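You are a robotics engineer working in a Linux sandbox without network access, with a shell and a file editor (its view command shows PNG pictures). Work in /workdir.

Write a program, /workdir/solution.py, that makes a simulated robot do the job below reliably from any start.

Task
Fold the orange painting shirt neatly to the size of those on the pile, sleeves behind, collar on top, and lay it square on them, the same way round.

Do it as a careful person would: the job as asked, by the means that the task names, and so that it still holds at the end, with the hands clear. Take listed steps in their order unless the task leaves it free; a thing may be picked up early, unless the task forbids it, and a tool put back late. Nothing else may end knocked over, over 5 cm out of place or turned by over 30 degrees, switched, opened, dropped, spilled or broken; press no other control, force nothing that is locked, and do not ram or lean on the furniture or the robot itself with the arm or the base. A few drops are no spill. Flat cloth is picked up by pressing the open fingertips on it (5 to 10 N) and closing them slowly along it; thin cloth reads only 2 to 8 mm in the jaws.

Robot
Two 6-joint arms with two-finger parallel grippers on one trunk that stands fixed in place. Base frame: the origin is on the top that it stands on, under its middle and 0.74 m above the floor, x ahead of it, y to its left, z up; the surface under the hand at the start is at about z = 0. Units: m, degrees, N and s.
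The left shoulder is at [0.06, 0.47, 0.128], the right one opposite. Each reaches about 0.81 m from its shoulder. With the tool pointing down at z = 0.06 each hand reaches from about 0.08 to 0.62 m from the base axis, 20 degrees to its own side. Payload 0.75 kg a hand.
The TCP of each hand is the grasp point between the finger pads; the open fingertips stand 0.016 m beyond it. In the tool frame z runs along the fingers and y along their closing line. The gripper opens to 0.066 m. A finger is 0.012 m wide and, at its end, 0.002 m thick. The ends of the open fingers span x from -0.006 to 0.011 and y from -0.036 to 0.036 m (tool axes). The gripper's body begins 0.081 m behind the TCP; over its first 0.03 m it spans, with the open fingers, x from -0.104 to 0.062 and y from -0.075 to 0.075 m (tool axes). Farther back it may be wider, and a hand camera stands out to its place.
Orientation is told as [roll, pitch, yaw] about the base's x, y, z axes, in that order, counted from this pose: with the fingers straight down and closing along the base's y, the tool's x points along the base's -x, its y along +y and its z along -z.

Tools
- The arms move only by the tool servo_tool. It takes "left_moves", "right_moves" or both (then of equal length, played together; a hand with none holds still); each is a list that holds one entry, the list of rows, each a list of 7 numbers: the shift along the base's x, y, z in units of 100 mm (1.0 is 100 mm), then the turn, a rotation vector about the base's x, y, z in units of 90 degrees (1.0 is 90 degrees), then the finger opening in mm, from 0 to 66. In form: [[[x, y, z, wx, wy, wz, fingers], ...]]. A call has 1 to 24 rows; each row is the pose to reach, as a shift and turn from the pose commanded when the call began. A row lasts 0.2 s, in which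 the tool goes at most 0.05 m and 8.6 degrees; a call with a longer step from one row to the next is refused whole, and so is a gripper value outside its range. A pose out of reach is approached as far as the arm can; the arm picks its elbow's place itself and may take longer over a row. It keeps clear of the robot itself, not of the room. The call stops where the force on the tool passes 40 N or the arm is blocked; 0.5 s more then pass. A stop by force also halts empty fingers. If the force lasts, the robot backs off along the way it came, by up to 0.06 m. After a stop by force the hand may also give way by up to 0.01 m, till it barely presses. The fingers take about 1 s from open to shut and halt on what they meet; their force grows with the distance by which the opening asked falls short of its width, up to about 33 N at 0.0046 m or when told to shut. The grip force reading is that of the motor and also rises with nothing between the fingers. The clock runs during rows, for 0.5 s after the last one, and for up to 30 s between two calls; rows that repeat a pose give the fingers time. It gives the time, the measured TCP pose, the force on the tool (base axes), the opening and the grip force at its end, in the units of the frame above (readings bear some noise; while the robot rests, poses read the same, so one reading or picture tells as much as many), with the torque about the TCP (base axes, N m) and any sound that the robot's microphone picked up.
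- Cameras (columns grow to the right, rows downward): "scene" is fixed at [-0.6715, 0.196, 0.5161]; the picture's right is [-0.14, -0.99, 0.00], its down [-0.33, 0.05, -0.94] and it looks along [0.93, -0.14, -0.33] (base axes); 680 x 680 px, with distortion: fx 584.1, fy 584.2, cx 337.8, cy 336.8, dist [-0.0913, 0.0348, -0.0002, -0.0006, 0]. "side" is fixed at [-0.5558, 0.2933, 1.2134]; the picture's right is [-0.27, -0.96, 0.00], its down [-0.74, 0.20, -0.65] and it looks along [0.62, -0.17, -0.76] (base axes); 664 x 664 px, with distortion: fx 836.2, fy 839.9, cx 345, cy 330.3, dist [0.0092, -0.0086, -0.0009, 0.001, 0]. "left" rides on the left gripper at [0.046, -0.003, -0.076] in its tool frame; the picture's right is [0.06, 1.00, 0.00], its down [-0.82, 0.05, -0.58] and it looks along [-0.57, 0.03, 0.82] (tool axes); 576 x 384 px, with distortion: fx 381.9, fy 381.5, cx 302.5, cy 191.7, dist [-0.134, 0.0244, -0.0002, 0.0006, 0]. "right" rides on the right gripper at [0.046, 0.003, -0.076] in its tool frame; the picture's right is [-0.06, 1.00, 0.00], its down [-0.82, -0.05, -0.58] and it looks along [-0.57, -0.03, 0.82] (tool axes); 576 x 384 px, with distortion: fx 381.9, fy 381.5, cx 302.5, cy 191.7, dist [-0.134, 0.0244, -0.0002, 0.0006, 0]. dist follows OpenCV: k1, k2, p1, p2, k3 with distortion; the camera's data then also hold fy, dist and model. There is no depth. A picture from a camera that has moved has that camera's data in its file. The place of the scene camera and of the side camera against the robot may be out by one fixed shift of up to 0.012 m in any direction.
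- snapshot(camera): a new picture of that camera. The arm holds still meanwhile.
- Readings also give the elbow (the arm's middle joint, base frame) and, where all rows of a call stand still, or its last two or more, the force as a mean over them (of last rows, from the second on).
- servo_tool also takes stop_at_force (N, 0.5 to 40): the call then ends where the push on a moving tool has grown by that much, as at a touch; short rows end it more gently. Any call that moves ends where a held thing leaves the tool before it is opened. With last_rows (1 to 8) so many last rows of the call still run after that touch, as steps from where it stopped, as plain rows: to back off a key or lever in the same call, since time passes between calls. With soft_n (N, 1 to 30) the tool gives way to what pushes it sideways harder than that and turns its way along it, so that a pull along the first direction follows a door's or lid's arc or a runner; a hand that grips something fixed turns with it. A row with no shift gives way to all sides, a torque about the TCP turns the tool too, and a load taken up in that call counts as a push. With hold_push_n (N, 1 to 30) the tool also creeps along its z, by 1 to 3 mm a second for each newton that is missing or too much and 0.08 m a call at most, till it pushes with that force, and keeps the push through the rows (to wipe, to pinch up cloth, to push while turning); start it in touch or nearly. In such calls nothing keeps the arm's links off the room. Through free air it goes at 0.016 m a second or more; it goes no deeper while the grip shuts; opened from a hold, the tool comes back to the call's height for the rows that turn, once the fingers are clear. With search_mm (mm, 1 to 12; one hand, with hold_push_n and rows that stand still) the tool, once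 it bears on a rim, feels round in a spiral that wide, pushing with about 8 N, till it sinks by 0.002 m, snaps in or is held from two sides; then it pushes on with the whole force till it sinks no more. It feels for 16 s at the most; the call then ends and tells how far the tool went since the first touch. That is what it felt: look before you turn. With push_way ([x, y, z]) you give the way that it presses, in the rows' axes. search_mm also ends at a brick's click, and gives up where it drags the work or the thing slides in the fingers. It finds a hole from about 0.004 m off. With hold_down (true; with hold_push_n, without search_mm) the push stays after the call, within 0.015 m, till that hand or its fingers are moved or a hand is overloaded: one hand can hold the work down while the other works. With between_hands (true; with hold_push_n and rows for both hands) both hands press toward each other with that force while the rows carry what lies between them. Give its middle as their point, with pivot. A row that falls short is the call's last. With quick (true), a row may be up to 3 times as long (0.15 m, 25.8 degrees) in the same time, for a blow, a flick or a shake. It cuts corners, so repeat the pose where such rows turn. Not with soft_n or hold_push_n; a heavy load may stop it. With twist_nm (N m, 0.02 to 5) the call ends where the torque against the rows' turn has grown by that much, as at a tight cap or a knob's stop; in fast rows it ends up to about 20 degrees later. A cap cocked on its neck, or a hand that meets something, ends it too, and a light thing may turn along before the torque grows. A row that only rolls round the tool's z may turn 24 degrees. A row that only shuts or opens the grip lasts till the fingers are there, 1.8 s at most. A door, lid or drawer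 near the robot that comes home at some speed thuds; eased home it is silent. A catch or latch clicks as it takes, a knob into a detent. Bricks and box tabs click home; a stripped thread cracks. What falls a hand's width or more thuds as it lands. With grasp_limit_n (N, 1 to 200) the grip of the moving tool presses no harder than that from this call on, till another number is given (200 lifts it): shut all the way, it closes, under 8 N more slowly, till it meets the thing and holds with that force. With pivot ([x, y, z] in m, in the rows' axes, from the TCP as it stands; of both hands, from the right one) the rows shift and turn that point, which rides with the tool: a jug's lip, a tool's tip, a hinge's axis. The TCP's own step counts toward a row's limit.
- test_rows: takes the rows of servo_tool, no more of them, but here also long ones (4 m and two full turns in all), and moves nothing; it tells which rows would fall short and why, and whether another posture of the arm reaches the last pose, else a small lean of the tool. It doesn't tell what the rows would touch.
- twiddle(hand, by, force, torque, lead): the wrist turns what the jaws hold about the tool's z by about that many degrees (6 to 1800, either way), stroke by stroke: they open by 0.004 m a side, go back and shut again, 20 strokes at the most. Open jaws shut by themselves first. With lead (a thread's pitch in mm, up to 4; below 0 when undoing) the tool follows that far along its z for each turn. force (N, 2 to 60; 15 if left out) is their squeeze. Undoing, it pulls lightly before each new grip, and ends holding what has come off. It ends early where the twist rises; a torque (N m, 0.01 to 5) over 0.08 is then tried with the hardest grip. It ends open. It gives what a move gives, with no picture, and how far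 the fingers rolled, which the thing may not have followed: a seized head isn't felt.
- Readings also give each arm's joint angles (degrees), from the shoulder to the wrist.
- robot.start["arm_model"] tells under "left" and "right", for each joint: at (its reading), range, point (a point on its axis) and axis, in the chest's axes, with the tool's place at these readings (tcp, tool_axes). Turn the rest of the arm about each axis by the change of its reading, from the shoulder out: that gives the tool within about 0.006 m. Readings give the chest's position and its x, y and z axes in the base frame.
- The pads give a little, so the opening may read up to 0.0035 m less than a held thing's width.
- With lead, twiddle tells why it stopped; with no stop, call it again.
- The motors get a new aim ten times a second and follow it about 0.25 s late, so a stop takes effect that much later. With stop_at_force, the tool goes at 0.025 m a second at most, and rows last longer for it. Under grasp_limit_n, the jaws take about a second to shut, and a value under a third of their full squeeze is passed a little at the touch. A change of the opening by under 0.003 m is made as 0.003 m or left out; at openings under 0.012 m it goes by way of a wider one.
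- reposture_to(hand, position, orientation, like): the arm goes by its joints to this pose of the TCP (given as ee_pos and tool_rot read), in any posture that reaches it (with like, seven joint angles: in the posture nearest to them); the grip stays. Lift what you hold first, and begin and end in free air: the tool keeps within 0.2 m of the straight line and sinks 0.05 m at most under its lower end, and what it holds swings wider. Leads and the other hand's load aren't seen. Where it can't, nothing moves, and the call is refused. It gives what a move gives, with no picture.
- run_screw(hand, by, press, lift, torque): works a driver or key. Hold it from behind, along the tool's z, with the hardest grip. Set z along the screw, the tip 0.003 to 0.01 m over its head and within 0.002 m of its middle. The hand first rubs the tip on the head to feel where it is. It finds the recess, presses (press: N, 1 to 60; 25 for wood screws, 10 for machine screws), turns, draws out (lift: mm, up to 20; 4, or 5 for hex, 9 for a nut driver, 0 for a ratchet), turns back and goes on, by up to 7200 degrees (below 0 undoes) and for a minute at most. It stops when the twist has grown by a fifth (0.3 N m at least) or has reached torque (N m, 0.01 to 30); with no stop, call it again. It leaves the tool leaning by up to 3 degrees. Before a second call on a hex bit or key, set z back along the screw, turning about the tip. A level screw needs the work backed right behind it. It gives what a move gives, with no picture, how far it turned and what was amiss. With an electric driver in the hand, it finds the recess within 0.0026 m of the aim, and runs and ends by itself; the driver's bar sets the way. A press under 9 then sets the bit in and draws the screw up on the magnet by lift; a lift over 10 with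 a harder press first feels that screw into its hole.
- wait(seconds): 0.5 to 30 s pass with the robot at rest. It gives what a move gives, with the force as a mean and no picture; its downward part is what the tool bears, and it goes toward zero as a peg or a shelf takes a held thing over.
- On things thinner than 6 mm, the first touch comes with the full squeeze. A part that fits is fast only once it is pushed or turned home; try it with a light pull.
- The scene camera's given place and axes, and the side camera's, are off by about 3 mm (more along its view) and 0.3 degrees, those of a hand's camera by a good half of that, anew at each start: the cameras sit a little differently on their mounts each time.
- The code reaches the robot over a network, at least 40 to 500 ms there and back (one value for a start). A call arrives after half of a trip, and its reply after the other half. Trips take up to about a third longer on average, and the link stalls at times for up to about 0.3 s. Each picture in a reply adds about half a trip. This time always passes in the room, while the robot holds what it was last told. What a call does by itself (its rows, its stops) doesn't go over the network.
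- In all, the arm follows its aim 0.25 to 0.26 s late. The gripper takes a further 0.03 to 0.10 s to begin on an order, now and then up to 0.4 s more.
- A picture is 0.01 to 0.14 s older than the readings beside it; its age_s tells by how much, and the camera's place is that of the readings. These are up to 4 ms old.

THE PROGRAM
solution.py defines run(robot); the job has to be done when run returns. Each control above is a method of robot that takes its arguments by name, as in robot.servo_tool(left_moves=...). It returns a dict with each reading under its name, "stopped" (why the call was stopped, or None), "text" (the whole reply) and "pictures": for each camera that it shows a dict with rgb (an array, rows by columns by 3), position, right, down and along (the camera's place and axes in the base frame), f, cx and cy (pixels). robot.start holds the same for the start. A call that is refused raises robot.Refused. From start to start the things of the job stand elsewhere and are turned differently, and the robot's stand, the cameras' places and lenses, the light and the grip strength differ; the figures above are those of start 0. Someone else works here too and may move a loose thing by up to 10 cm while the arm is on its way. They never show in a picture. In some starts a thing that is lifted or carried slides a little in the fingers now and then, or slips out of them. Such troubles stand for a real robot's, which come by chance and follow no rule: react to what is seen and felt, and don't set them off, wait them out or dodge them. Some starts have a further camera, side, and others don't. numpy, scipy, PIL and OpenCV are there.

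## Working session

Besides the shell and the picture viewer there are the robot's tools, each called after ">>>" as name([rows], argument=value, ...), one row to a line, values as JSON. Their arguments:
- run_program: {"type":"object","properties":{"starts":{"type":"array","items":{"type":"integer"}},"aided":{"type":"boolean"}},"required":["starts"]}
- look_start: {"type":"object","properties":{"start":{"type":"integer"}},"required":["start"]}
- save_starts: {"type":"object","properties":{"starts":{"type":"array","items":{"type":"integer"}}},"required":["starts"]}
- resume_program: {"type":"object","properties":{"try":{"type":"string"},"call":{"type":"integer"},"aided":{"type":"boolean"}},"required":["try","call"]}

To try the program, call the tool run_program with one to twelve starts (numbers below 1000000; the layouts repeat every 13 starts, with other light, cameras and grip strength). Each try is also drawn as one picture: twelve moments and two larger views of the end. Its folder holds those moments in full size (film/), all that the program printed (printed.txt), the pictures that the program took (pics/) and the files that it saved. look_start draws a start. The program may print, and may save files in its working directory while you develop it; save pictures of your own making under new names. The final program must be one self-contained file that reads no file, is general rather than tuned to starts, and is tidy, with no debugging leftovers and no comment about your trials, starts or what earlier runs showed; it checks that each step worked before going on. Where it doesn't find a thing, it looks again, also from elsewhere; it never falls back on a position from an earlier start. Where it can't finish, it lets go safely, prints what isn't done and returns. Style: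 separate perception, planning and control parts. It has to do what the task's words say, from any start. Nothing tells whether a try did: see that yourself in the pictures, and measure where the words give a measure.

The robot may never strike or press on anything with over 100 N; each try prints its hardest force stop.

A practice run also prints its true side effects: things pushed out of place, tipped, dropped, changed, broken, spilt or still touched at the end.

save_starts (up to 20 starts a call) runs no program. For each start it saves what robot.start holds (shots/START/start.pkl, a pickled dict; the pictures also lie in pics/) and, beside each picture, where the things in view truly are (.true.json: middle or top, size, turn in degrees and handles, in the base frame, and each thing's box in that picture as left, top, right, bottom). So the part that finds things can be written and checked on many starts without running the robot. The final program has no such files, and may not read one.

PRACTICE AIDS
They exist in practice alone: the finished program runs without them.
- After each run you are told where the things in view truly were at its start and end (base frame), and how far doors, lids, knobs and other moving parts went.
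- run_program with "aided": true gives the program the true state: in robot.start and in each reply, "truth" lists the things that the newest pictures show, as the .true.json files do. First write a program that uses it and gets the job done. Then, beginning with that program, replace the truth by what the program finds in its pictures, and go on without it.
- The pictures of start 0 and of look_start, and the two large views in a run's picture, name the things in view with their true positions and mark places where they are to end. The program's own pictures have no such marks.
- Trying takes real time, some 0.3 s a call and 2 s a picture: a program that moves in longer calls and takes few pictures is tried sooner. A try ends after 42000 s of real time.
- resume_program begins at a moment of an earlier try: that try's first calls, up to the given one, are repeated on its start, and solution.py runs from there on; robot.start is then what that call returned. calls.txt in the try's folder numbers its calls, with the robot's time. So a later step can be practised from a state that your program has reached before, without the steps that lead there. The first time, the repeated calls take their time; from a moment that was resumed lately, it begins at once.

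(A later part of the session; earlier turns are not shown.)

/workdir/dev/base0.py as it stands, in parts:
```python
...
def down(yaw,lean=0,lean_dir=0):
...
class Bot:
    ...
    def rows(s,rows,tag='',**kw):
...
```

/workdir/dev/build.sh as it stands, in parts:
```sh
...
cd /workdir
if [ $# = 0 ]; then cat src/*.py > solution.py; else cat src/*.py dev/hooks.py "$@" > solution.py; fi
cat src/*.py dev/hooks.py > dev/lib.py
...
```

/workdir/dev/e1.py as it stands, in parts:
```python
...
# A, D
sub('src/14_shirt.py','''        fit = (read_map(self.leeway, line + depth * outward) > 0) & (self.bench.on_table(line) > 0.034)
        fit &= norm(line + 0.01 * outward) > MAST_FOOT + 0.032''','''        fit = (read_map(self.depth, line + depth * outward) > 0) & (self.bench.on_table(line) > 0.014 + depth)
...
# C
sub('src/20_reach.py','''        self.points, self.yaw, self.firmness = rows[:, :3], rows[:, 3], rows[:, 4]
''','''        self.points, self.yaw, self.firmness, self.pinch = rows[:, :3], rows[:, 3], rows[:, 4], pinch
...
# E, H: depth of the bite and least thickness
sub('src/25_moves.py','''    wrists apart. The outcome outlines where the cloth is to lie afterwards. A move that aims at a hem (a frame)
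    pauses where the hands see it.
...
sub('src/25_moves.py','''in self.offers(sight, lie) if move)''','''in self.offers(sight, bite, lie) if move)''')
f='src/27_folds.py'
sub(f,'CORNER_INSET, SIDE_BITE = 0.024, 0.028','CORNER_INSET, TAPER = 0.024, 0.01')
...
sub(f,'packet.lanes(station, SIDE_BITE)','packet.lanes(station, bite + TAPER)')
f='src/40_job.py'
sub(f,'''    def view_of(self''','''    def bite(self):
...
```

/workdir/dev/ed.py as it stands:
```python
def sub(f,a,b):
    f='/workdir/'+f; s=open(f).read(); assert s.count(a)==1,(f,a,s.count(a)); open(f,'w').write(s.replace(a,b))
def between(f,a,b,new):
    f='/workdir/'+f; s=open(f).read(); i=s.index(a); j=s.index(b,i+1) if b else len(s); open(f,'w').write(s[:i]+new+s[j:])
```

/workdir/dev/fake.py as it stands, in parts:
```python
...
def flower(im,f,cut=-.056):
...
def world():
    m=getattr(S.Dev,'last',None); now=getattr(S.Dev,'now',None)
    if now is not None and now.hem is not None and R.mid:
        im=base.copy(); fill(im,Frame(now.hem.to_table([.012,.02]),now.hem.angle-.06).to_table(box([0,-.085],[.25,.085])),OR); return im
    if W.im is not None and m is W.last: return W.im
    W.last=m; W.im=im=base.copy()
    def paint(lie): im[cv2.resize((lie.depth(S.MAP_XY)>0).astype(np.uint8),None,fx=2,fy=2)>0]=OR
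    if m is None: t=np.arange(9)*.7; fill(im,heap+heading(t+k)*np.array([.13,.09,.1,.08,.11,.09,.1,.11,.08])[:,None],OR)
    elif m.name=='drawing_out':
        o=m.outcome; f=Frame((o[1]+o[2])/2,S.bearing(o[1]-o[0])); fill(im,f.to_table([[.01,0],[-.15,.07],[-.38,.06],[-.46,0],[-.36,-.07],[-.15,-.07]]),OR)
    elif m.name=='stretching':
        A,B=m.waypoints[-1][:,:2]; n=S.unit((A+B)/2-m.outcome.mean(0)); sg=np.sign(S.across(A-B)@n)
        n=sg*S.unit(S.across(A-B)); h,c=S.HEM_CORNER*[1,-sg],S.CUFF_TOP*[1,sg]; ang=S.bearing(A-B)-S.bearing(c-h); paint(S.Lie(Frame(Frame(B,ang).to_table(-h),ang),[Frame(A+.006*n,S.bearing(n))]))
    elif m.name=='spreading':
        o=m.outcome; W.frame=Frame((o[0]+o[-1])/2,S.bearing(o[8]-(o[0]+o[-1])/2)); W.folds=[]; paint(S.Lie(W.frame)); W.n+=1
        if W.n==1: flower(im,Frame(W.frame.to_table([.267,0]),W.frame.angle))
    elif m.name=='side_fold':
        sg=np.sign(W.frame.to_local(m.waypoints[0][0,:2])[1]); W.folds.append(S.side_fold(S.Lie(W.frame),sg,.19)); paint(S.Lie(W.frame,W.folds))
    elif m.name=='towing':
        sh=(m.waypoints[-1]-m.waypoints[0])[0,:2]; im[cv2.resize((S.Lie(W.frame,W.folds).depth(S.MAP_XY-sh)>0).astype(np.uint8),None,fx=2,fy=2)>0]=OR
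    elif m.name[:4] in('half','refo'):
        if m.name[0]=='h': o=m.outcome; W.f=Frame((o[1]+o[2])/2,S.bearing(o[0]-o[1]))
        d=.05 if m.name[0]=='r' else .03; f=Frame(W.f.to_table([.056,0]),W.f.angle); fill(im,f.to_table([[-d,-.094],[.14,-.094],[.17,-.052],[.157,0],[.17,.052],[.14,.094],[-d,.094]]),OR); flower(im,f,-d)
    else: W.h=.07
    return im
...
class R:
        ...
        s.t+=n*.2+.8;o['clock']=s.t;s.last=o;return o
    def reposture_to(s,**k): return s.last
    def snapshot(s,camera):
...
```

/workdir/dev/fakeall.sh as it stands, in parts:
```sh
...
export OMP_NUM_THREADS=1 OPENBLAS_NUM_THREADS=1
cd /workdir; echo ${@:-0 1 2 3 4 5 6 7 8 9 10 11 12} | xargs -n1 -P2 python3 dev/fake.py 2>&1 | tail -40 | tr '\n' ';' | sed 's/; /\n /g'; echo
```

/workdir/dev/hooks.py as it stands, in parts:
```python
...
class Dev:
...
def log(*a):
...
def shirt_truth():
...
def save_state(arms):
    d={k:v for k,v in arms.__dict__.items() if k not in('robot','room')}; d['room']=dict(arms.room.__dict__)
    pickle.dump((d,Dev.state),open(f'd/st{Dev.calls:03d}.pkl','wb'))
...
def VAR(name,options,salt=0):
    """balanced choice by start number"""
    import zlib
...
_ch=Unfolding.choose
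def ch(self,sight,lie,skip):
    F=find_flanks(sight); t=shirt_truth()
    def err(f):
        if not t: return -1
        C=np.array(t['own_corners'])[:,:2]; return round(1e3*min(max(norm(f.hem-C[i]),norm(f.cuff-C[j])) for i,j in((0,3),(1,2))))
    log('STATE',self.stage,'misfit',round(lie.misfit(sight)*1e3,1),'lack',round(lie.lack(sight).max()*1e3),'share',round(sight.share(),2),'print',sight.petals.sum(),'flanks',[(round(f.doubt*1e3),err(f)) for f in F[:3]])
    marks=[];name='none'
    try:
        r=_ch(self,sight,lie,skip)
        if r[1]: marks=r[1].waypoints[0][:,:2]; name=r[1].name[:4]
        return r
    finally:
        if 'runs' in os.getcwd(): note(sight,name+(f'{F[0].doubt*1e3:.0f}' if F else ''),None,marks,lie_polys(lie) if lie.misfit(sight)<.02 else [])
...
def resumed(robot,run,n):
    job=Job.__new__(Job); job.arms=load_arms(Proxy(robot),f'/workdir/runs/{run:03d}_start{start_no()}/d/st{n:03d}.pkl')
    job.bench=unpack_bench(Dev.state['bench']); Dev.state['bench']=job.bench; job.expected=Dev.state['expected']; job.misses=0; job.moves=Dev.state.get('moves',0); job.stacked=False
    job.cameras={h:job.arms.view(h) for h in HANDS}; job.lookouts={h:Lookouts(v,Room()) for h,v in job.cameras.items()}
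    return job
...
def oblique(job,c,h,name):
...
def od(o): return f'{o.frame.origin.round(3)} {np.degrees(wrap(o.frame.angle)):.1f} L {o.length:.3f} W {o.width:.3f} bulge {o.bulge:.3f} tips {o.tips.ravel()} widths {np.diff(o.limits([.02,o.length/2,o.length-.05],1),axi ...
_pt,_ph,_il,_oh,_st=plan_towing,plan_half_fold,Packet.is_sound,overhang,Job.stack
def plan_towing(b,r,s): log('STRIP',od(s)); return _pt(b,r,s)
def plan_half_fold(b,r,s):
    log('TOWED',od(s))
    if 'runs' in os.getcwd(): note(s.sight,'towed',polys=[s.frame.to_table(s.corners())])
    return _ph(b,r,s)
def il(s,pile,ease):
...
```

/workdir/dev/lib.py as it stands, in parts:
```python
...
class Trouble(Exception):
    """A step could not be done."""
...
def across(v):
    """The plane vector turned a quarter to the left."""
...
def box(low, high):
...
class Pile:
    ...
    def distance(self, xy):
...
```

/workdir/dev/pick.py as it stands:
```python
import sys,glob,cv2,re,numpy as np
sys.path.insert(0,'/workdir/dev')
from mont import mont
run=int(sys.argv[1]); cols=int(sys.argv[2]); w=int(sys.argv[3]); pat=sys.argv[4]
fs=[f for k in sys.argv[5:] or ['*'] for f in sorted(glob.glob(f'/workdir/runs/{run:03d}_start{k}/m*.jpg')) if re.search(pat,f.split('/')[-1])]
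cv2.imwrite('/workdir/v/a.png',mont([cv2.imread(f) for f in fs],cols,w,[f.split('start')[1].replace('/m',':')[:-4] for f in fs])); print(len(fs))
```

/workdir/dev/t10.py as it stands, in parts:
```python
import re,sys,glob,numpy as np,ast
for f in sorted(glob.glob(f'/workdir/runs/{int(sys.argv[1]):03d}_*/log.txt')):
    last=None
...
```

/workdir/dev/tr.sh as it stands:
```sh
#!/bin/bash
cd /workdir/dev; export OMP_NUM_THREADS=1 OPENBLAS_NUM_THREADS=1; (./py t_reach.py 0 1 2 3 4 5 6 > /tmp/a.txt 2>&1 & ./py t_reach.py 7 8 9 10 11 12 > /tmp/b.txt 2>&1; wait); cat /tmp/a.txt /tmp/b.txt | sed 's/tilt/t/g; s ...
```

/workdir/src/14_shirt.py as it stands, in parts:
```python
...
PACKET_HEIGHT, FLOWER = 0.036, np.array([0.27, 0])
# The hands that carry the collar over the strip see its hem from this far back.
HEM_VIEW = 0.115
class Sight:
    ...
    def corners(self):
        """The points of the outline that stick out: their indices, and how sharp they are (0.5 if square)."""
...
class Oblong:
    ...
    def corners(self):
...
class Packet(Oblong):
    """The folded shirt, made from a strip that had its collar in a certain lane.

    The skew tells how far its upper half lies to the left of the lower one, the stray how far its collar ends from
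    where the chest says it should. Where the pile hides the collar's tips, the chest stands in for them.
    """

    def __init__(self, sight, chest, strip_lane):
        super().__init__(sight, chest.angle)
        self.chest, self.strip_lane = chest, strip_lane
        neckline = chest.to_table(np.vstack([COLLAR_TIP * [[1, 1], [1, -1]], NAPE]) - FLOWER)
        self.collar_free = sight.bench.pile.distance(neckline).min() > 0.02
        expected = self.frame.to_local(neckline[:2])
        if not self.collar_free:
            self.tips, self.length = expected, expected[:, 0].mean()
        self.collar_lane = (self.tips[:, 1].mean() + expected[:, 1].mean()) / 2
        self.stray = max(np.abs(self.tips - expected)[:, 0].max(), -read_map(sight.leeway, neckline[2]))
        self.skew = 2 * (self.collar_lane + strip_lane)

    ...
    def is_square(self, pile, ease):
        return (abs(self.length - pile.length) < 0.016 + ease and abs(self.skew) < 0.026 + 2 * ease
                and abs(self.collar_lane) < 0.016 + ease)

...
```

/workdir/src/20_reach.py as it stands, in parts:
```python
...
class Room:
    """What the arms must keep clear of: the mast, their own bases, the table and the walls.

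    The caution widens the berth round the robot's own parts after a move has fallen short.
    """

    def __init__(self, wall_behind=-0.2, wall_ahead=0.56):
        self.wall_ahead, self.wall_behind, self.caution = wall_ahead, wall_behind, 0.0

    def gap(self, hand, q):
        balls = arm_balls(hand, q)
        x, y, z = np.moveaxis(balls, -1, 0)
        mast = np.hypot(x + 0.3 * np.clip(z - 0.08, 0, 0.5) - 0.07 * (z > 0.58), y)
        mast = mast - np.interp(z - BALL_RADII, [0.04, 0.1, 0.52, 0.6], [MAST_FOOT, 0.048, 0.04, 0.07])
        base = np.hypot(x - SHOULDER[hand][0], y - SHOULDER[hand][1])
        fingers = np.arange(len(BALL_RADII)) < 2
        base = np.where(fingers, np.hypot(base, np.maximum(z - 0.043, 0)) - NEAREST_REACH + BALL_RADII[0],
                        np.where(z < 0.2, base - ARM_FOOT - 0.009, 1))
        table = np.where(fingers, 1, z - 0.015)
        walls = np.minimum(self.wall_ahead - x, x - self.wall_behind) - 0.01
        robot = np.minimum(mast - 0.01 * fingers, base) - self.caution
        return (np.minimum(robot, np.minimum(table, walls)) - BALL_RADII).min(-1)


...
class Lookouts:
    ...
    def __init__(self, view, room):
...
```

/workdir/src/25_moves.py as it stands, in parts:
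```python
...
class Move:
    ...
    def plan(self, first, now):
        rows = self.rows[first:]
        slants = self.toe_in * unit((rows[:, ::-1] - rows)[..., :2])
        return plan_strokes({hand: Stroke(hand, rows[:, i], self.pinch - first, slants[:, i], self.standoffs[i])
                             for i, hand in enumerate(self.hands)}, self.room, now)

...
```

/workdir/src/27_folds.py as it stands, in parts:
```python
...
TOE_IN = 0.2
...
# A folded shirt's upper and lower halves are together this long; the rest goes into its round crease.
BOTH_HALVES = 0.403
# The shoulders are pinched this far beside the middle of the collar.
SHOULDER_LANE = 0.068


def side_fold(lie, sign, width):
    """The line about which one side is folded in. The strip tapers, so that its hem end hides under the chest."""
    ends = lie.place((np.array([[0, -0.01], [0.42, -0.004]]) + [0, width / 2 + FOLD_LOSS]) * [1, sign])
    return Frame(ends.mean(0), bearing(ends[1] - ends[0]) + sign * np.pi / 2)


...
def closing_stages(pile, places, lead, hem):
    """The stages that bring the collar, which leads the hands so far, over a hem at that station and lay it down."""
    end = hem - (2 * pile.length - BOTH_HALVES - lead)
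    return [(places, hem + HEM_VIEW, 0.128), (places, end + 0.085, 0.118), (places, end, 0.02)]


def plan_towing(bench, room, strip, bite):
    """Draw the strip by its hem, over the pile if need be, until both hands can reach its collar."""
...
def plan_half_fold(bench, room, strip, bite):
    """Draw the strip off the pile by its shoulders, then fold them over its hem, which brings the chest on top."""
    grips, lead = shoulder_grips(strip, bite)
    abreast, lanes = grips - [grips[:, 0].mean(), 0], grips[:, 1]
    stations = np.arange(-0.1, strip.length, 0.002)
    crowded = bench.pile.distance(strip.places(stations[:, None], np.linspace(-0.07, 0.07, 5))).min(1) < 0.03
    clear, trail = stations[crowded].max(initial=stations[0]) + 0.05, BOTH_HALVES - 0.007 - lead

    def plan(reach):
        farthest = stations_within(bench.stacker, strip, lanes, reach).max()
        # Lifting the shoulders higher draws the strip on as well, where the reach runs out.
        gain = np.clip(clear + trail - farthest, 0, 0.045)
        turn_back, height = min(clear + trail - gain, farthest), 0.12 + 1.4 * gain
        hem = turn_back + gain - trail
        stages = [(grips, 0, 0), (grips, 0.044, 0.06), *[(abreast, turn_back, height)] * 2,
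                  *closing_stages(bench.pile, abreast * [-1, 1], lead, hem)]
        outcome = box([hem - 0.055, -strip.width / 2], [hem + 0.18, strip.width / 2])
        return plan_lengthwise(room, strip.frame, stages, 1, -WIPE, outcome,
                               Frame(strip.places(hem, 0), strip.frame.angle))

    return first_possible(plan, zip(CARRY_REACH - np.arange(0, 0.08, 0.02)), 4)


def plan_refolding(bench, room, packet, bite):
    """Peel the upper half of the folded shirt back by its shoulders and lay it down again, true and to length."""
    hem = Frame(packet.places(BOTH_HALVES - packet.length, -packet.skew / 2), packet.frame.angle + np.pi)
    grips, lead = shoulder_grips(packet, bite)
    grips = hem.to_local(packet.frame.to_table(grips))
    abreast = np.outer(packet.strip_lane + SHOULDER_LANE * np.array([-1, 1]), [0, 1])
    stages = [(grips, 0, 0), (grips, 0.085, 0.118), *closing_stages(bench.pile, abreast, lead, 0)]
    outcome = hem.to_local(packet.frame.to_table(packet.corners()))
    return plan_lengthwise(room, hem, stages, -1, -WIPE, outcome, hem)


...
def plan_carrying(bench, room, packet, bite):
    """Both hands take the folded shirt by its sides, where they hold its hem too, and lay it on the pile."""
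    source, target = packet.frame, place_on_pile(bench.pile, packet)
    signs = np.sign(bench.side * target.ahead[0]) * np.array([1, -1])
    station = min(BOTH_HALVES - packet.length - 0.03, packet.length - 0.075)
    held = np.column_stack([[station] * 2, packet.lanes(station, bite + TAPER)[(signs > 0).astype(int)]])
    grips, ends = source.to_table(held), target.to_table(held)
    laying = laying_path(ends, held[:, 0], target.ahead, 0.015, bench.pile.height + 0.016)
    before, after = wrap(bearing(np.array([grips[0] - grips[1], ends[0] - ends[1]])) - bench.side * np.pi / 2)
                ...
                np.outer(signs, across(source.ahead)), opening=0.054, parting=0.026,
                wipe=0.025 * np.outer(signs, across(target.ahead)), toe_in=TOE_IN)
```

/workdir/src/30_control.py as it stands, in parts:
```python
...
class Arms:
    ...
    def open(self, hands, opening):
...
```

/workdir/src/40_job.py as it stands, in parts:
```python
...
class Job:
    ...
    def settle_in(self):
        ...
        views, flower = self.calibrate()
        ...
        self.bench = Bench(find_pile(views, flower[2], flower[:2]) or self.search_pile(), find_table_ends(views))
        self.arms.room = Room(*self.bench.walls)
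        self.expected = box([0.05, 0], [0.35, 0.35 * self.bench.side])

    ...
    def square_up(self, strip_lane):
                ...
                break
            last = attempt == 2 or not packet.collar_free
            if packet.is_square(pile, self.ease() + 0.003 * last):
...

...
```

```bash
cd /workdir; grep -H "^TOP\|MOVE carr\|LETGO" runs/020_*/log.txt | sed 's#runs/##; s#_start#:#; s#/log.txt##; s/  */ /g' | cut -c1-200; cd dev; python3 t10.py 20; ./py pick.py 20 6 260 'piled|packet|ob' 39 45 49 42 50
```

```text
020:39:MOVE carrying 2.18 29 from [[0.364, 0.033, 0.004], [0.215, 0.032, 0.004]] to [[0.255, -0.093, 0.064], [0.276, -0.241, 0.064]] (7,)
020:39:TOP overhang 0.008 shift [-0.0028 0.0009] turn 3.8 gaps 0.016
020:40:LETGO <run_path>.Trouble: the cloth slipped out of the fingers
020:40:LETGO <run_path>.Trouble: a move was cut short (stopped in row 4 (left hand): the held thing left the tool; the commanded pose is now the measured one)
020:41:LETGO <run_path>.Trouble: a move was cut short (stopped in row 4 (right hand): the held thing left the tool; the commanded pose is now the measured one)
020:42:MOVE carrying 2.85 29 from [[0.297, -0.099, 0.004], [0.158, -0.102, 0.004]] to [[0.299, -0.218, 0.064], [0.363, -0.342, 0.064]] (7,)
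020:42:TOP overhang 0.044 shift [0.0084 0.0125] turn -6.6 gaps 0.026
020:42:LETGO <run_path>.Trouble: the left hand cannot follow the path
020:44:LETGO <run_path>.Trouble: a move was cut short (it fell short)
020:45:LETGO <run_path>.Trouble: a side did not stay folded in
020:45:MOVE carrying 1.19 29 from [[0.123, 0.051, 0.004], [0.26, 0.049, 0.004]] to [[0.194, 0.19, 0.063], [0.187, 0.327, 0.063]] (7,)
020:45:TOP overhang 0.011 shift [ 0.0048 -0.0099] turn -5.3 gaps 0.027
020:45:MOVE carrying 5.63 32 from [[0.182, 0.203, 0.043], [0.188, 0.34, 0.043]] to [[0.123, 0.051, 0.024], [0.26, 0.049, 0.024]] (7,)
020:45:LETGO <run_path>.Trouble: the shirt is not folded like the others
020:46:LETGO <run_path>.Trouble: the shirt is not folded like the others
020:48:LETGO <run_path>.Trouble: the shirt is not folded like the others
020:49:LETGO <run_path>.Trouble: the shirt is not folded like the others
020:50:MOVE carrying 2.96 27 from [[0.156, 0.003, 0.004], [0.29, -0.013, 0.004]] to [[0.095, 0.153, 0.063], [0.124, 0.285, 0.063]] (7,)
020:50:TOP overhang 0.022 shift [ 0.006 -0.0136] turn 5.0 gaps 0.025
020:50:MOVE carrying 6.14 32 from [[0.097, 0.163, 0.043], [0.115, 0.296, 0.043]] to [[0.156, 0.003, 0.024], [0.29, -0.013, 0.024]] (7,)
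020:50:LETGO <run_path>.Trouble: the shirt is not folded like the others
020:51:LETGO <run_path>.Trouble: a move was cut short (it fell short)
020:51:LETGO <run_path>.Trouble: a move was cut short (it fell short)
020:51:LETGO <run_path>.Trouble: a move was cut short (it fell short)
020:51:LETGO <run_path>.Trouble: a move was cut short (it fell short)
020:51:LETGO <run_path>.Trouble: a move was cut short (it fell short)
020:51:LETGO <run_path>.Trouble: a move was cut short (it fell short)
020:51:LETGO <run_path>.Trouble: a move was cut short (it fell short)
020:51:LETGO <run_path>.Trouble: a move was cut short (it fell short)
020:51:LETGO <run_path>.Trouble: a move was cut short (it fell short)
020:51:LETGO <run_path>.Trouble: a move was cut short (it fell short)
020:51:LETGO <run_path>.Trouble: a move was cut short (it fell short)
020:51:LETGO <run_path>.Trouble: a move was cut short (it fell short)
020:51:LETGO <run_path>.Trouble: a move was cut short (it fell short)
020:51:LETGO <run_path>.Trouble: a move was cut short (it fell short)
020:51:LETGO <run_path>.Trouble: a move was cut short (it fell short)
39 L 0.236 W 0.193 neck [227   7   2] corners [ 5 94 22] [ 11 -93   8] [210  91   2] [227 -67   8] top 0.04 neck-rear 219.0
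39 on pile         neck [214  -1  43] corners [-5 75 63] [  21 -117   54] [201  84  43] [214 -78  45] top 0.087 neck-rear 206.0
42 L 0.209 W 0.183 neck [188 -20  21] corners [ -3 -90  20] [16 92 14] [210 -80   8] [211  86  14] top 0.043 neck-rear 181.5
42 on pile         neck [196 -14  43] corners [-14 -31  52] [  4 149   4] [184 -85  59] [203  60  54] top 0.095 neck-rear 201.0
45 L 0.227 W 0.181 neck [219  -2   2] corners [ 5 84 14] [ 18 -94  18] [209  62   7] [235 -52  18] top 0.044 neck-rear 207.5
45 on pile         neck [223 -10  43] corners [20 89 60] [ 22 -92  52] [216 -82  58] [234  40  48] top 0.09 neck-rear 202.0
45 L 0.259 W 0.207 neck [228 -32   2] corners [ 0 62 33] [  41 -105   24] [218  65   8] [232 -86   4] top 0.061 neck-rear 207.5
46 L 0.209 W 0.180 neck [198   9   7] corners [ -1 -88   8] [ 5 89 15] [194 -95   3] [211  64   2] top 0.051 neck-rear 196.0
48 L 0.226 W 0.198 neck [217  27   2] corners [-5 82 25] [  2 -91  19] [ 177 -103    7] [193 104  14] top 0.045 neck-rear 218.5
48 L 0.231 W 0.200 neck [216  25   2] corners [-4 79 27] [  9 -91  26] [ 177 -104    5] [193 106   7] top 0.049 neck-rear 213.5
49 L 0.218 W 0.183 neck [199 -26   3] corners [  1 -88  22] [ 1 94 14] [182  85   5] [201 -93  18] top 0.043 neck-rear 198.0
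49 L 0.226 W 0.189 neck [209  -7   2] corners [  3 -96   6] [ 6 99 22] [209  74  20] [210 -77  15] top 0.043 neck-rear 204.5
50 L 0.214 W 0.179 neck [210  -7  23] corners [  2 -89  17] [ 5 84 25] [197 -79   9] [202  72  11] top 0.052 neck-rear 206.5
50 on pile         neck [228 -16  46] corners [-7 80 40] [  14 -107   54] [202 -91  50] [207  61  49] top 0.091 neck-rear 224.5
50 L 0.240 W 0.235 neck [209 -94   2] corners [ -4 -87  11] [ 38 112  12] [ 187 -132    2] [221  42   9] top 0.064 neck-rear 192.0
13
```

View /workdir/v/a.png

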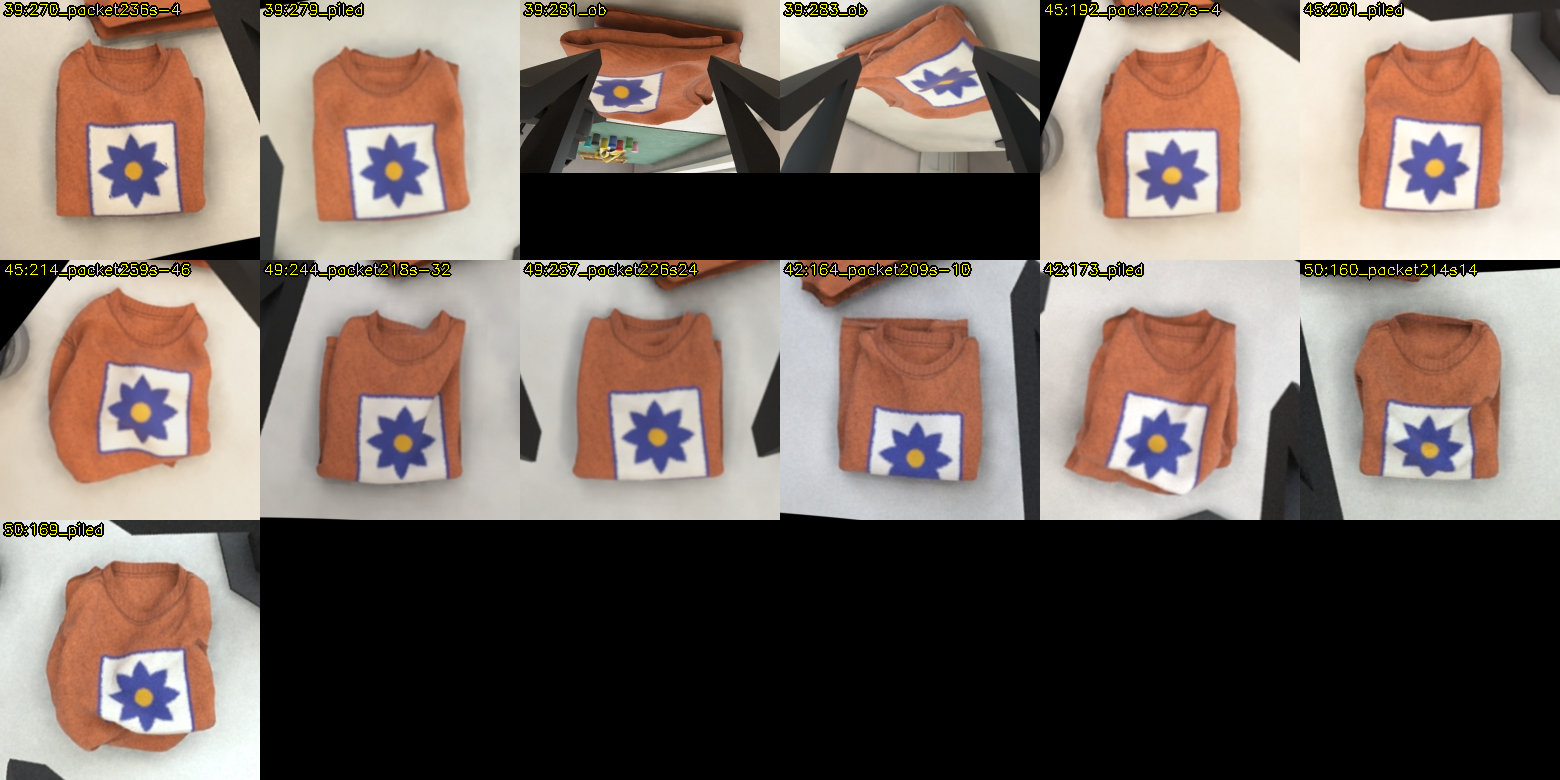

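```bash
cd /workdir/dev; cat > e2.py <<'EOF'
from ed import *
f='src/27_folds.py'
sub(f,'''BOTH_HALVES = 0.403
''','''BOTH_HALVES = 0.403
# The lower half slides on by this much while the upper one is laid on it.
HEM_SLIDE = 0.022
X_FLOOR, X_TOE, X_LAST = 0.016, 0.2, (0.085, 0.118)
''')
sub(f,'[[0, -0.01], [0.42, -0.004]]','[[0, -0.013], [0.42, -0.004]]')
sub(f,'''    end = hem - (2 * pile.length - BOTH_HALVES - lead)
    return [(places, hem + HEM_VIEW, 0.128), (places, end + 0.085, 0.118), (places, end, 0.02)]''','''    end = hem - HEM_SLIDE - (2 * (pile.length + SETTLING) - BOTH_HALVES - lead)
    return [(places, hem + HEM_VIEW, 0.128), (places, end + X_LAST[0], X_LAST[1]), (places, end, 0.02)]''')
sub(f,'+ 0.05, BOTH_HALVES - 0.007 - lead','+ 0.105, BOTH_HALVES - 0.032 - lead')
sub(f,'box([hem - 0.055, -strip.width / 2], [hem + 0.18, strip.width / 2])','box([hem - 0.085, -strip.width / 2], [hem + 0.15, strip.width / 2])')
sub(f,'bench.pile.height + 0.016)','bench.pile.height + X_FLOOR)')
sub(f,'across(target.ahead)), toe_in=TOE_IN)','across(target.ahead)), toe_in=X_TOE, thickness=0.005)')
f='src/14_shirt.py'
sub(f,'''# The hands that carry the collar''','''# It gets this much shorter as it is carried and laid down.
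SETTLING = 0.008
# The hands that carry the collar''')
sub(f,'abs(self.length - pile.length) < 0.016','abs(self.length - SETTLING - pile.length) < 0.016')
sub(f,'''        self.collar_free = sight.bench.pile.distance(neckline).min() > 0.02
''','''        self.gap = sight.bench.pile.distance(neckline).min()
''')
sub(f,'if not self.collar_free:','if self.gap < 0.02:')
sub(f,'''    where the chest says it should. Where the pile hides the collar's tips, the chest stands in for them.''','''    where the chest says it should. Where the gap to the pile is too small to see the collar's tips, the chest stands
    in for them.''')
sub('src/27_folds.py','''def plan_refolding(''','''def can_refold(packet):
    """Whether the fingers can take the folded shirt's shoulders without its hem or the pile."""
    return packet.gap > 0.008 and 2 * packet.length - BOTH_HALVES > 0.04


def plan_refolding(''')
sub('src/40_job.py','not packet.collar_free','not can_refold(packet)')
f='dev/hooks.py'
sub(f,'def ch(self,sight,lie,skip):','def ch(self,sight,bite,lie,skip):')
sub(f,'_ch(self,sight,lie,skip)','_ch(self,sight,bite,lie,skip)')
sub(f,"def plan_towing(b,r,s): log('STRIP',od(s)); return _pt(b,r,s)","def plan_towing(b,r,s,*a): log('STRIP',od(s)); return _pt(b,r,s,*a)")
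sub(f,'def plan_half_fold(b,r,s):','def plan_half_fold(b,r,s,*a):')
sub(f,'return _ph(b,r,s)','return _ph(b,r,s,*a)')
EOF
python3 e2.py; ./build.sh dev/x8.py; cat t_reach.py
```

```text
built
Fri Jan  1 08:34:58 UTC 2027
from ld import *
import lib,json,time
lib.log=lambda *a: os.environ.get('V') and print('   ',*a)
exec(os.environ.get('X',''),lib.__dict__)
def bench_of(k):
    if k>=100:
        r=np.random.default_rng(k); wall=k%2
        while True:
            front=r.uniform(.56,.65) if wall else r.uniform(.39,.47)
            c=np.array([front-r.uniform(.34,.46),-r.uniform(.15,.31)] if wall else [front-r.uniform(.22,.31),r.uniform(.17,.3)]); a=np.radians(r.uniform(-33,33)+180*(1-wall))
            b=Bench(Pile(Frame(c-.066*heading(a),a),.036,.049,.188),[(front-.69,not wall),(front,bool(wall))])
            if b.pile.distance(np.zeros(2))>.075 and b.pile.distance(SHOULDER[b.stacker][:2])>.115: print(f' {k} lay',round(front,2),c.round(2),round(np.degrees(a)),end=' '); return b
    T=[t for f in glob.glob(f'/workdir/shots/{k}/pics/*.true.json')+glob.glob(f'/workdir/shots/{k+13}/pics/*.true.json') for t in json.load(open(f))['things']]
    p=max([t for t in T if 'folded' in t['name']],key=lambda t:t['centre'][2]); a=np.radians(p['yaw']+90)
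    front={1:.582,7:.594,2:.452,5:.401,6:.457,11:.448,12:.399}.get(k%13,.644); wall=p['centre'][1]<0
    return Bench(Pile(Frame(np.array(p['centre'][:2])-.066*heading(a),a),.036,.049,.188),[(front-.69,not wall),(front,wall)])
def painted(b,mask):
    s=Sight(b,.004); s.rgb[:]=200; s.rgb[mask]=(190,95,55); s.quality[:]=1; s.trace_cloth(); return s
def ob(b,poly,a): return Oblong(painted(b,polygon_mask(poly)),a)
def desc(m):
    out=f'cost {m.cost:.2f} n {len(m.rows)}'
    for i,(h,t) in enumerate(m.tracks.items()):
        p,A=tool_pose(h,t); out+=f' | {h[0]}'
        for r,w in ((m.pinch,m.waypoints[0]),(m.release,m.waypoints[-1])):
            out+=f' r{norm((p[r]-SHOULDER[h])[:2]):.2f} tilt{np.degrees(np.arccos(-A[r,2,2])):.0f} tw{np.degrees(wrap(bearing(A[r,:2,1])-np.pi/2-w[i,3],np.pi)):.0f}'
    return out
if __name__=='__main__':
  for k in map(int,sys.argv[1:] or range(13)):
    b=bench_of(k); room=Room(*b.walls)
    l0=Lie(Frame([.2,-.1*b.side],b.side*np.pi/2)); s0=painted(b,l0.depth(MAP_XY)>0); m=plan_spreading(b,room,s0,side_grips(s0,l0,-b.side),-b.side); o=m.outcome
    f=Frame((o[0]+o[-1])/2,bearing(o[8]-(o[0]+o[-1])/2)); print(' ',k,'lay',f.origin.round(2),np.degrees(f.angle).round())
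    lie=Lie(f)
    for sign in (-b.side,b.side):
        fold=side_fold(lie,sign,.188)
        try: plan_side_fold(b,room,painted(b,lie.depth(MAP_XY)>0),lie,sign,fold)
        except Trouble as e: print('  side',e)
        lie=Lie(f,lie.folds+[fold])
    st=Oblong(painted(b,lie.depth(MAP_XY)>0),f.angle)
    try:
        m=plan_towing(b,room,st); tow=st.length-st.frame.beyond(m.outcome).max(); print(f'  tow {tow:.2f}',desc(m))
        top=Oblong(painted(b,(lie.depth(MAP_XY+tow*f.ahead)>0)&(b.pile.distance(MAP_XY)>.02)),f.angle)
        m=plan_half_fold(b,room,top); print(f'  fold h {m.waypoints[2][0,2]:.2f} gap {b.pile.distance(around(m.outcome,.01)).min():.3f}',desc(m))
        p=ob(b,m.outcome,f.angle+np.pi); T=place_on_pile(b.pile,p)
        p.tips=np.array([[.23,.05],[.23,-.05]]); p.collar_lane=0; p.skew=.02; p.strip_lane=0; p.width=.188
        try: print('  refold',desc(plan_refolding(b,room,p)))
        except Trouble: print('  refold NO')
        m=plan_carrying(b,room,p); print('  carry',desc(m))
        m=plan_clearing(b,room); print('  clear',round(m.cost,2))
    except Trouble as e: print('  ',e)
```

```bash
cd /workdir/dev; sed -i 's/plan_spreading(b,room,s0,/plan_spreading(b,room,s0,BITE,/; s/>0),lie,sign,fold)/>0),BITE,lie,sign,fold)/; s/plan_towing(b,room,st)/plan_towing(b,room,st,BITE)/; s/plan_half_fold(b,room,top)/plan_half_fold(b,room,top,BITE)/; s/plan_refolding(b,room,p)/plan_refolding(b,room,p,BITE)/; s/plan_carrying(b,room,p)/plan_carrying(b,room,p,BITE)/' t_reach.py; ./tr.sh
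```

```text
  
0 lay [ .28 -0.02] 100.0  tow .24 1.08 | r .55 t14 .40 t14 | l .52 t14 .73 t54 tw-12  fold h .18 gap -0.010 2.57 | r .62 t30 .44 t16 | l .40 t11 .58 t11  refold 4.56 | l .59 t0 .60 t24 tw4 | r .43 t30 .42 t16  carry 2.92 | l .51 t19 .60 t11 | r .52 t20 .32 t35  clear .03  
1 lay [ .22 -0.1 ] 90.0  tow .19 1.19 | r .44 t19 .30 t19 | l .57 t9 .73 t54 tw-13  fold h .12 gap .046 1.81 | r .60 t23 .38 t6 | l .41 t11 .61 t15  refold 1.48 | r .43 t16 .41 t16 | l .59 t17 .60 t10  carry 6.37 | l .55 t12 .68 t35 | r .44 t42 tw20 .18 t46 tw23  clear .04  
2 lay [0.24 .08] -100.0  tow .19 1.05 | r .56 t14 .73 t54 tw11 | l .47 t14 .36 t14  fold h .13 gap .048 1.11 | r .38 t11 .58 t12 | l .60 t17 .40 t6  refold .85 | r .58 t6 .59 t8 | l .47 t16 .47 t16  carry 3.80 | r .49 t12 .67 t31 | l .54 t36 .22 t11  clear .02  
3 lay [ .22 -0.1 ] 90.0  tow .19 1.19 | r .44 t19 .30 t19 | l .57 t9 .73 t54 tw-13  fold h .12 gap .041 1.80 | r .60 t23 .36 t6 | l .41 t11 .63 t19  refold 2.66 | r .41 t11 .40 t11 | l .61 t28 tw-7 .62 t27  carry 6.34 | l .57 t11 .73 t54 tw4 | r .42 t45 tw14 .30 t12  clear .01  
4 lay [ .22 -0.06] 90.0  tow .23 2.76 | r .47 t14 .30 t14 | l .53 t29 .73 t57 tw-13  fold h .18 gap .028 2.27 | r .60 t27 tw7 .43 t26 | l .41 t11 .57 t10  refold 4.70 | l .59 t3 .60 t21 | r .41 t26 .39 t16  carry 3.50 | l .52 t19 .71 t45 tw-10 | r .50 t23 .26 t19  clear .04  
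5 lay [0.22 .06] -95.0  tow .22 1.65 | r .54 t6 .73 t54 tw12 | l .48 t24 .32 t19  fold h .17 gap .034 1.66 | r .39 t16 .57 t16 | l .60 t18 .42 t3  refold 3.88 | l .40 t26 .40 t16 | r .59 t8 .60 t24 tw-4  carry 4.96 | r .47 t21 .66 t30 tw4 | l .54 t37 .19 t27 tw10  clear .03  
6 lay [0.22 .1 ] -95.0  tow .18 1.03 | r .58 t14 .73 t53 tw11 | l .44 t14 .32 t14  fold h .13 gap .046 1.68 | r .39 t16 .60 t17 | l .60 t18 .39 t6  refold 1.23 | r .59 t13 .60 t9 | l .44 t16 .44 t16  carry 4.30 | r .50 t17 .68 t36 | l .51 t37 .21 t15  clear .02  
7 lay [ .22 -0.08] 90.0  tow .21 1.19 | r .46 t19 .30 t19 | l .55 t8 .73 t54 tw-13  fold h .18 gap .046 2.21 | r .60 t23 tw7 .43 t3 | l .41 t16 .57 t15  refold 4.63 | l .59 t3 .59 t21 | r .41 t26 .40 t16  carry 2.99 | l .51 t19 .65 t27 | r .51 t20 .24 t16 tw-7  clear .02  
8 lay [ .22 -0.1 ] 90.0  tow .19 1.19 | r .44 t19 .30 t19 | l .57 t9 .73 t54 tw-13  fold h .12 gap .046 1.80 | r .60 t23 .37 t6 | l .41 t11 .62 t17  refold 2.00 | r .42 t16 .40 t16 | l .60 t21 .61 t13  carry 3.60 | l .56 t11 .72 t46 | r .44 t29 .28 t17 tw-10  clear .02  
9 lay [ .22 -0.12] 90.0  tow .17 1.66 | r .42 t14 .30 t14 | l .59 t21 .73 t55 tw-13  fold h .12 gap .046 1.82 | r .60 t23 tw7 .38 t6 | l .41 t11 .61 t16  refold 1.90 | r .42 t16 .41 t16 | l .59 t21 .60 t11  carry 3.66 | l .56 t12 .75 t59 tw-19 | r .44 t29 .25 t15  clear .03  
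10 lay [ .24 -0.06] 95.0  tow .22 1.16 | r .49 t19 .34 t19 | l .54 t9 .74 t53 tw-13  fold h .18 gap .047 1.61 | r .61 t22 .43 t6 | l .41 t11 .57 t11  refold 3.94 | l .59 t6 .59 t24 tw4 | r .41 t26 .40 t16  carry 4.67 | l .51 t23 .67 t33 | r .50 t32 tw10 .26 t12  clear .01  
11 lay [0.22 .06] -95.0  tow .22 1.65 | r .54 t6 .73 t54 tw12 | l .48 t24 .32 t19  fold h .18 gap .025 1.69 | r .39 t16 .56 t16 | l .60 t18 .43 t3  refold 3.44 | l .41 t21 .41 t16 | r .58 t13 .59 t24 tw-4  carry 2.72 | r .45 t26 .63 t19 | l .55 t19 .22 t26  clear .02  
12 lay [0.26 .02] -110.0  tow .24 1.42 | r .52 t14 .73 t50 tw11 | l .54 t14 .43 t14  fold h .12 gap .030 .62 | r .36 t11 .61 t16 | l .60 t9 .39 t11  refold 2.30 | r .62 t10 tw-20 .63 t22 | l .49 t21 .50 t16  carry 3.84 | r .53 t11 .63 t21 | l .55 t37 .21 t31  clear .03
```

```bash
cd /workdir/dev; cat > e3.py <<'EOF'
from ed import *
f='src/20_reach.py'
sub(f,'''the mast, their own bases, the table and the walls.''','''the mast, their own bases, the table, the walls and the pile.''')
sub(f,'''    def __init__(self, wall_behind=-0.2, wall_ahead=0.56):
        self.wall_ahead, self.wall_behind, self.caution = wall_ahead, wall_behind, 0.0
''','''    def __init__(self, wall_behind=-0.2, wall_ahead=0.56, pile=None):
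        self.wall_ahead, self.wall_behind, self.pile, self.caution = wall_ahead, wall_behind, pile, 0.0

    def floor(self, xy):
        """How high the fingertips have to stay so as not to push the pile."""
        return (self.pile.height + 0.012) * np.clip((0.035 - self.pile.distance(xy)) / 0.02, 0, 1)
''')
sub('src/25_moves.py','''        rows = self.rows[first:]
        slants''','''        rows = self.rows[first:].copy()
        carried = rows[max(self.pinch + 2 - first, 0):]
        carried[..., 2] = np.maximum(carried[..., 2], self.room.floor(carried[..., :2]))
        slants''')
sub('src/40_job.py','Room(*self.bench.walls)','Room(*self.bench.walls, self.bench.pile)')
sub('src/27_folds.py','- farthest, 0, 0.045)','- farthest, 0, 0.055)')
s=open('hooks.py').read().replace("d['room']=dict(arms.room.__dict__)","d['room']={**arms.room.__dict__,'pile':None}").replace("Dev.state['bench']=job.bench; job.expected","Dev.state['bench']=job.bench; job.arms.room.pile=job.bench.pile; job.expected")
open('hooks.py','w').write(s)
sub('dev/t_reach.py','Room(*b.walls)','Room(*b.walls,b.pile)')
EOF
python3 e3.py
cat > x9.py <<'EOF'
LIMIT=9500
STARTS=[65,66,67,68,69,70,71,72,74,75,76,77]
_stack=Job.stack
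def stack(self,*a):
    _stack(self,*a); pile=self.bench.pile; log('STACKED',self.moves,shirt_truth())
    try: oblique(self,pile.corners().mean(0),pile.height+.02,'ob')
    except Trouble as e: log('dev trouble',e)
    if time.time()-Dev.t0<LIMIT-3500: self.moves=0; raise Trouble('again')
Job.stack=stack
_run2=run
def run(robot):
    global X_FLOOR,X_TOE,X_LAST
    X_FLOOR=VAR('floor',[.016,.009]); X_TOE=VAR('toe',[.2,.3]); X_LAST=VAR('last',[(.085,.118),(.06,.118)])
    _run2(robot)
EOF
./build.sh dev/x9.py; LIMIT=100 ./fakeall.sh 0 5 11 3; ./fsum.sh 0
```

```text
built
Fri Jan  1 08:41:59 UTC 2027
dev time limit;5 ok 101;dev time limit;0 ok 101;dev time limit;3 ok 102;dev time limit;11 ok 103;
0: floor=0.016 toe=0.2 last=(0.06,0.118) draw draw stre spre spre side side towi !half half [ the shirt is not folded like the others] draw draw stre spre side side towi !half half [ the shirt is not folded like the others] draw draw stre spre side side towi !half half [ the shirt is not folded like the others] draw draw stre spre side side [ a move was cut short (it fell short)]
11: floor=0.009 toe=0.3 last=(0.085,0.118) draw draw stre spre spre side side towi !half half [ the shirt is not folded like the others] draw draw stre spre side side towi half [ the shirt is not folded like the others] draw draw stre spre side side towi half [ the shirt is not folded like the others] draw draw stre spre [ a move was cut short (it fell short)]
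3: floor=0.016 toe=0.3 last=(0.06,0.118) draw draw stre spre spre side side towi !half half [ the shirt is not folded like the others] draw draw stre spre side side towi !half half [ the shirt is not folded like the others] draw draw stre spre side side towi !half half [ the shirt is not folded like the others] draw draw stre spre
5: floor=0.009 toe=0.3 last=(0.085,0.118) draw draw stre spre spre side side towi half [ the shirt is not folded like the others] draw draw stre spre side side towi !half half [ the shirt is not folded like the others] draw draw stre spre side side towi !half half [ the shirt is not folded like the others] draw draw stre spre side
```

```bash
cd /workdir/dev; grep -h -B2 "noplan half" /tmp/runs/fake_start{0,3,5,11}/log.txt | grep -v "^--" | cut -c1-200 | head -24; grep -B3 "fell short" /tmp/runs/fake_start0/log.txt | cut -c1-200
python3 - <<'EOF'
from ed import *
sub('dev/fake.py',"d=.05 if m.name[0]=='r' else .03","d=.064 if m.name[0]=='r' else .09")
sub('dev/fake.py',"flower(im,f,-d)","flower(im,f)")
sub('dev/fake.py',"    def reposture_to(s,**k): return s.last","    def reposture_to(s,hand,position,**k): s.P[hand]=np.array(position); s.last={**s.last,hand+'_ee_pos':s.P[hand]}; return s.last")
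EOF
```

```text
TOWED [ 0.283 -0.047] 100.1 L 0.219 W 0.174 bulge 0.008 tips [ 0.22   0.05   0.218 -0.05 ] widths [0.17  0.175 0.178]
blocked right Stroke [10 11] [0.286 0.321 0.197]
noplan half_fold the right hand cannot follow the path
TOWED [ 0.283 -0.047] 100.0 L 0.219 W 0.174 bulge 0.008 tips [ 0.219  0.05   0.218 -0.05 ] widths [0.171 0.176 0.177]
blocked right Stroke [10 11] [0.287 0.322 0.197]
noplan half_fold the right hand cannot follow the path
TOWED [ 0.283 -0.047] 100.0 L 0.219 W 0.174 bulge 0.008 tips [ 0.219  0.048  0.218 -0.05 ] widths [0.171 0.176 0.177]
blocked right Stroke [10 11] [0.288 0.322 0.197]
noplan half_fold the right hand cannot follow the path
TOWED [ 0.219 -0.247] 89.9 L 0.394 W 0.173 bulge 0.005 tips [ 0.393  0.05   0.394 -0.05 ] widths [0.055 0.171 0.178]
blocked left ndarray [0 1 2] [0.151 0.114 0.075]
noplan half_fold the left hand cannot follow the path
TOWED [ 0.218 -0.248] 89.8 L 0.396 W 0.173 bulge 0.004 tips [ 0.396  0.052  0.395 -0.052] widths [0.052 0.171 0.179]
blocked left ndarray [0 1 2] [0.151 0.114 0.075]
noplan half_fold the left hand cannot follow the path
TOWED [ 0.219 -0.247] 90.1 L 0.393 W 0.173 bulge 0.005 tips [ 0.393  0.048  0.393 -0.05 ] widths [0.059 0.171 0.179]
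blocked left ndarray [0 1 2 3] [0.152 0.114 0.075]
noplan half_fold the left hand cannot follow the path
TOWED [0.234 0.229] -95.0 L 0.386 W 0.174 bulge 0.008 tips [ 0.386  0.052  0.385 -0.048] widths [0.036 0.172 0.178]
blocked right ndarray [0 1 2] [ 0.137 -0.118  0.075]
noplan half_fold the right hand cannot follow the path
TOWED [0.235 0.23 ] -95.1 L 0.386 W 0.174 bulge 0.007 tips [ 0.385  0.05   0.387 -0.052] widths [0.037 0.172 0.177]
blocked right ndarray [0 1 2] [ 0.134 -0.117  0.075]
noplan half_fold the right hand cannot follow the path
#413 t=765.2 PINCH r [ 0.1428 -0.0262  0.0225] aim [ 0.1436 -0.0233  0.004 ] F [0.3, -0.8, -0.2] w 3.0 0.0 
#414 t=769.2 r=97 l n=16 tip [0.291 0.318 0.128] err [0. 0. 0.] q [ 36 -11 118  -3  76 -42] F [0.0, 0.4, 0.7] w 22.0 0.1  
#414 t=769.2 r=97 r n=16 tip [0.272 0.003 0.12 ] err [0. 0. 0.] q [ 66  34  57   0  88 -35] F [0.3, -0.8, -0.2] w 22.0 0.0  
LETGO solution.Trouble: a move was cut short (it fell short)
```

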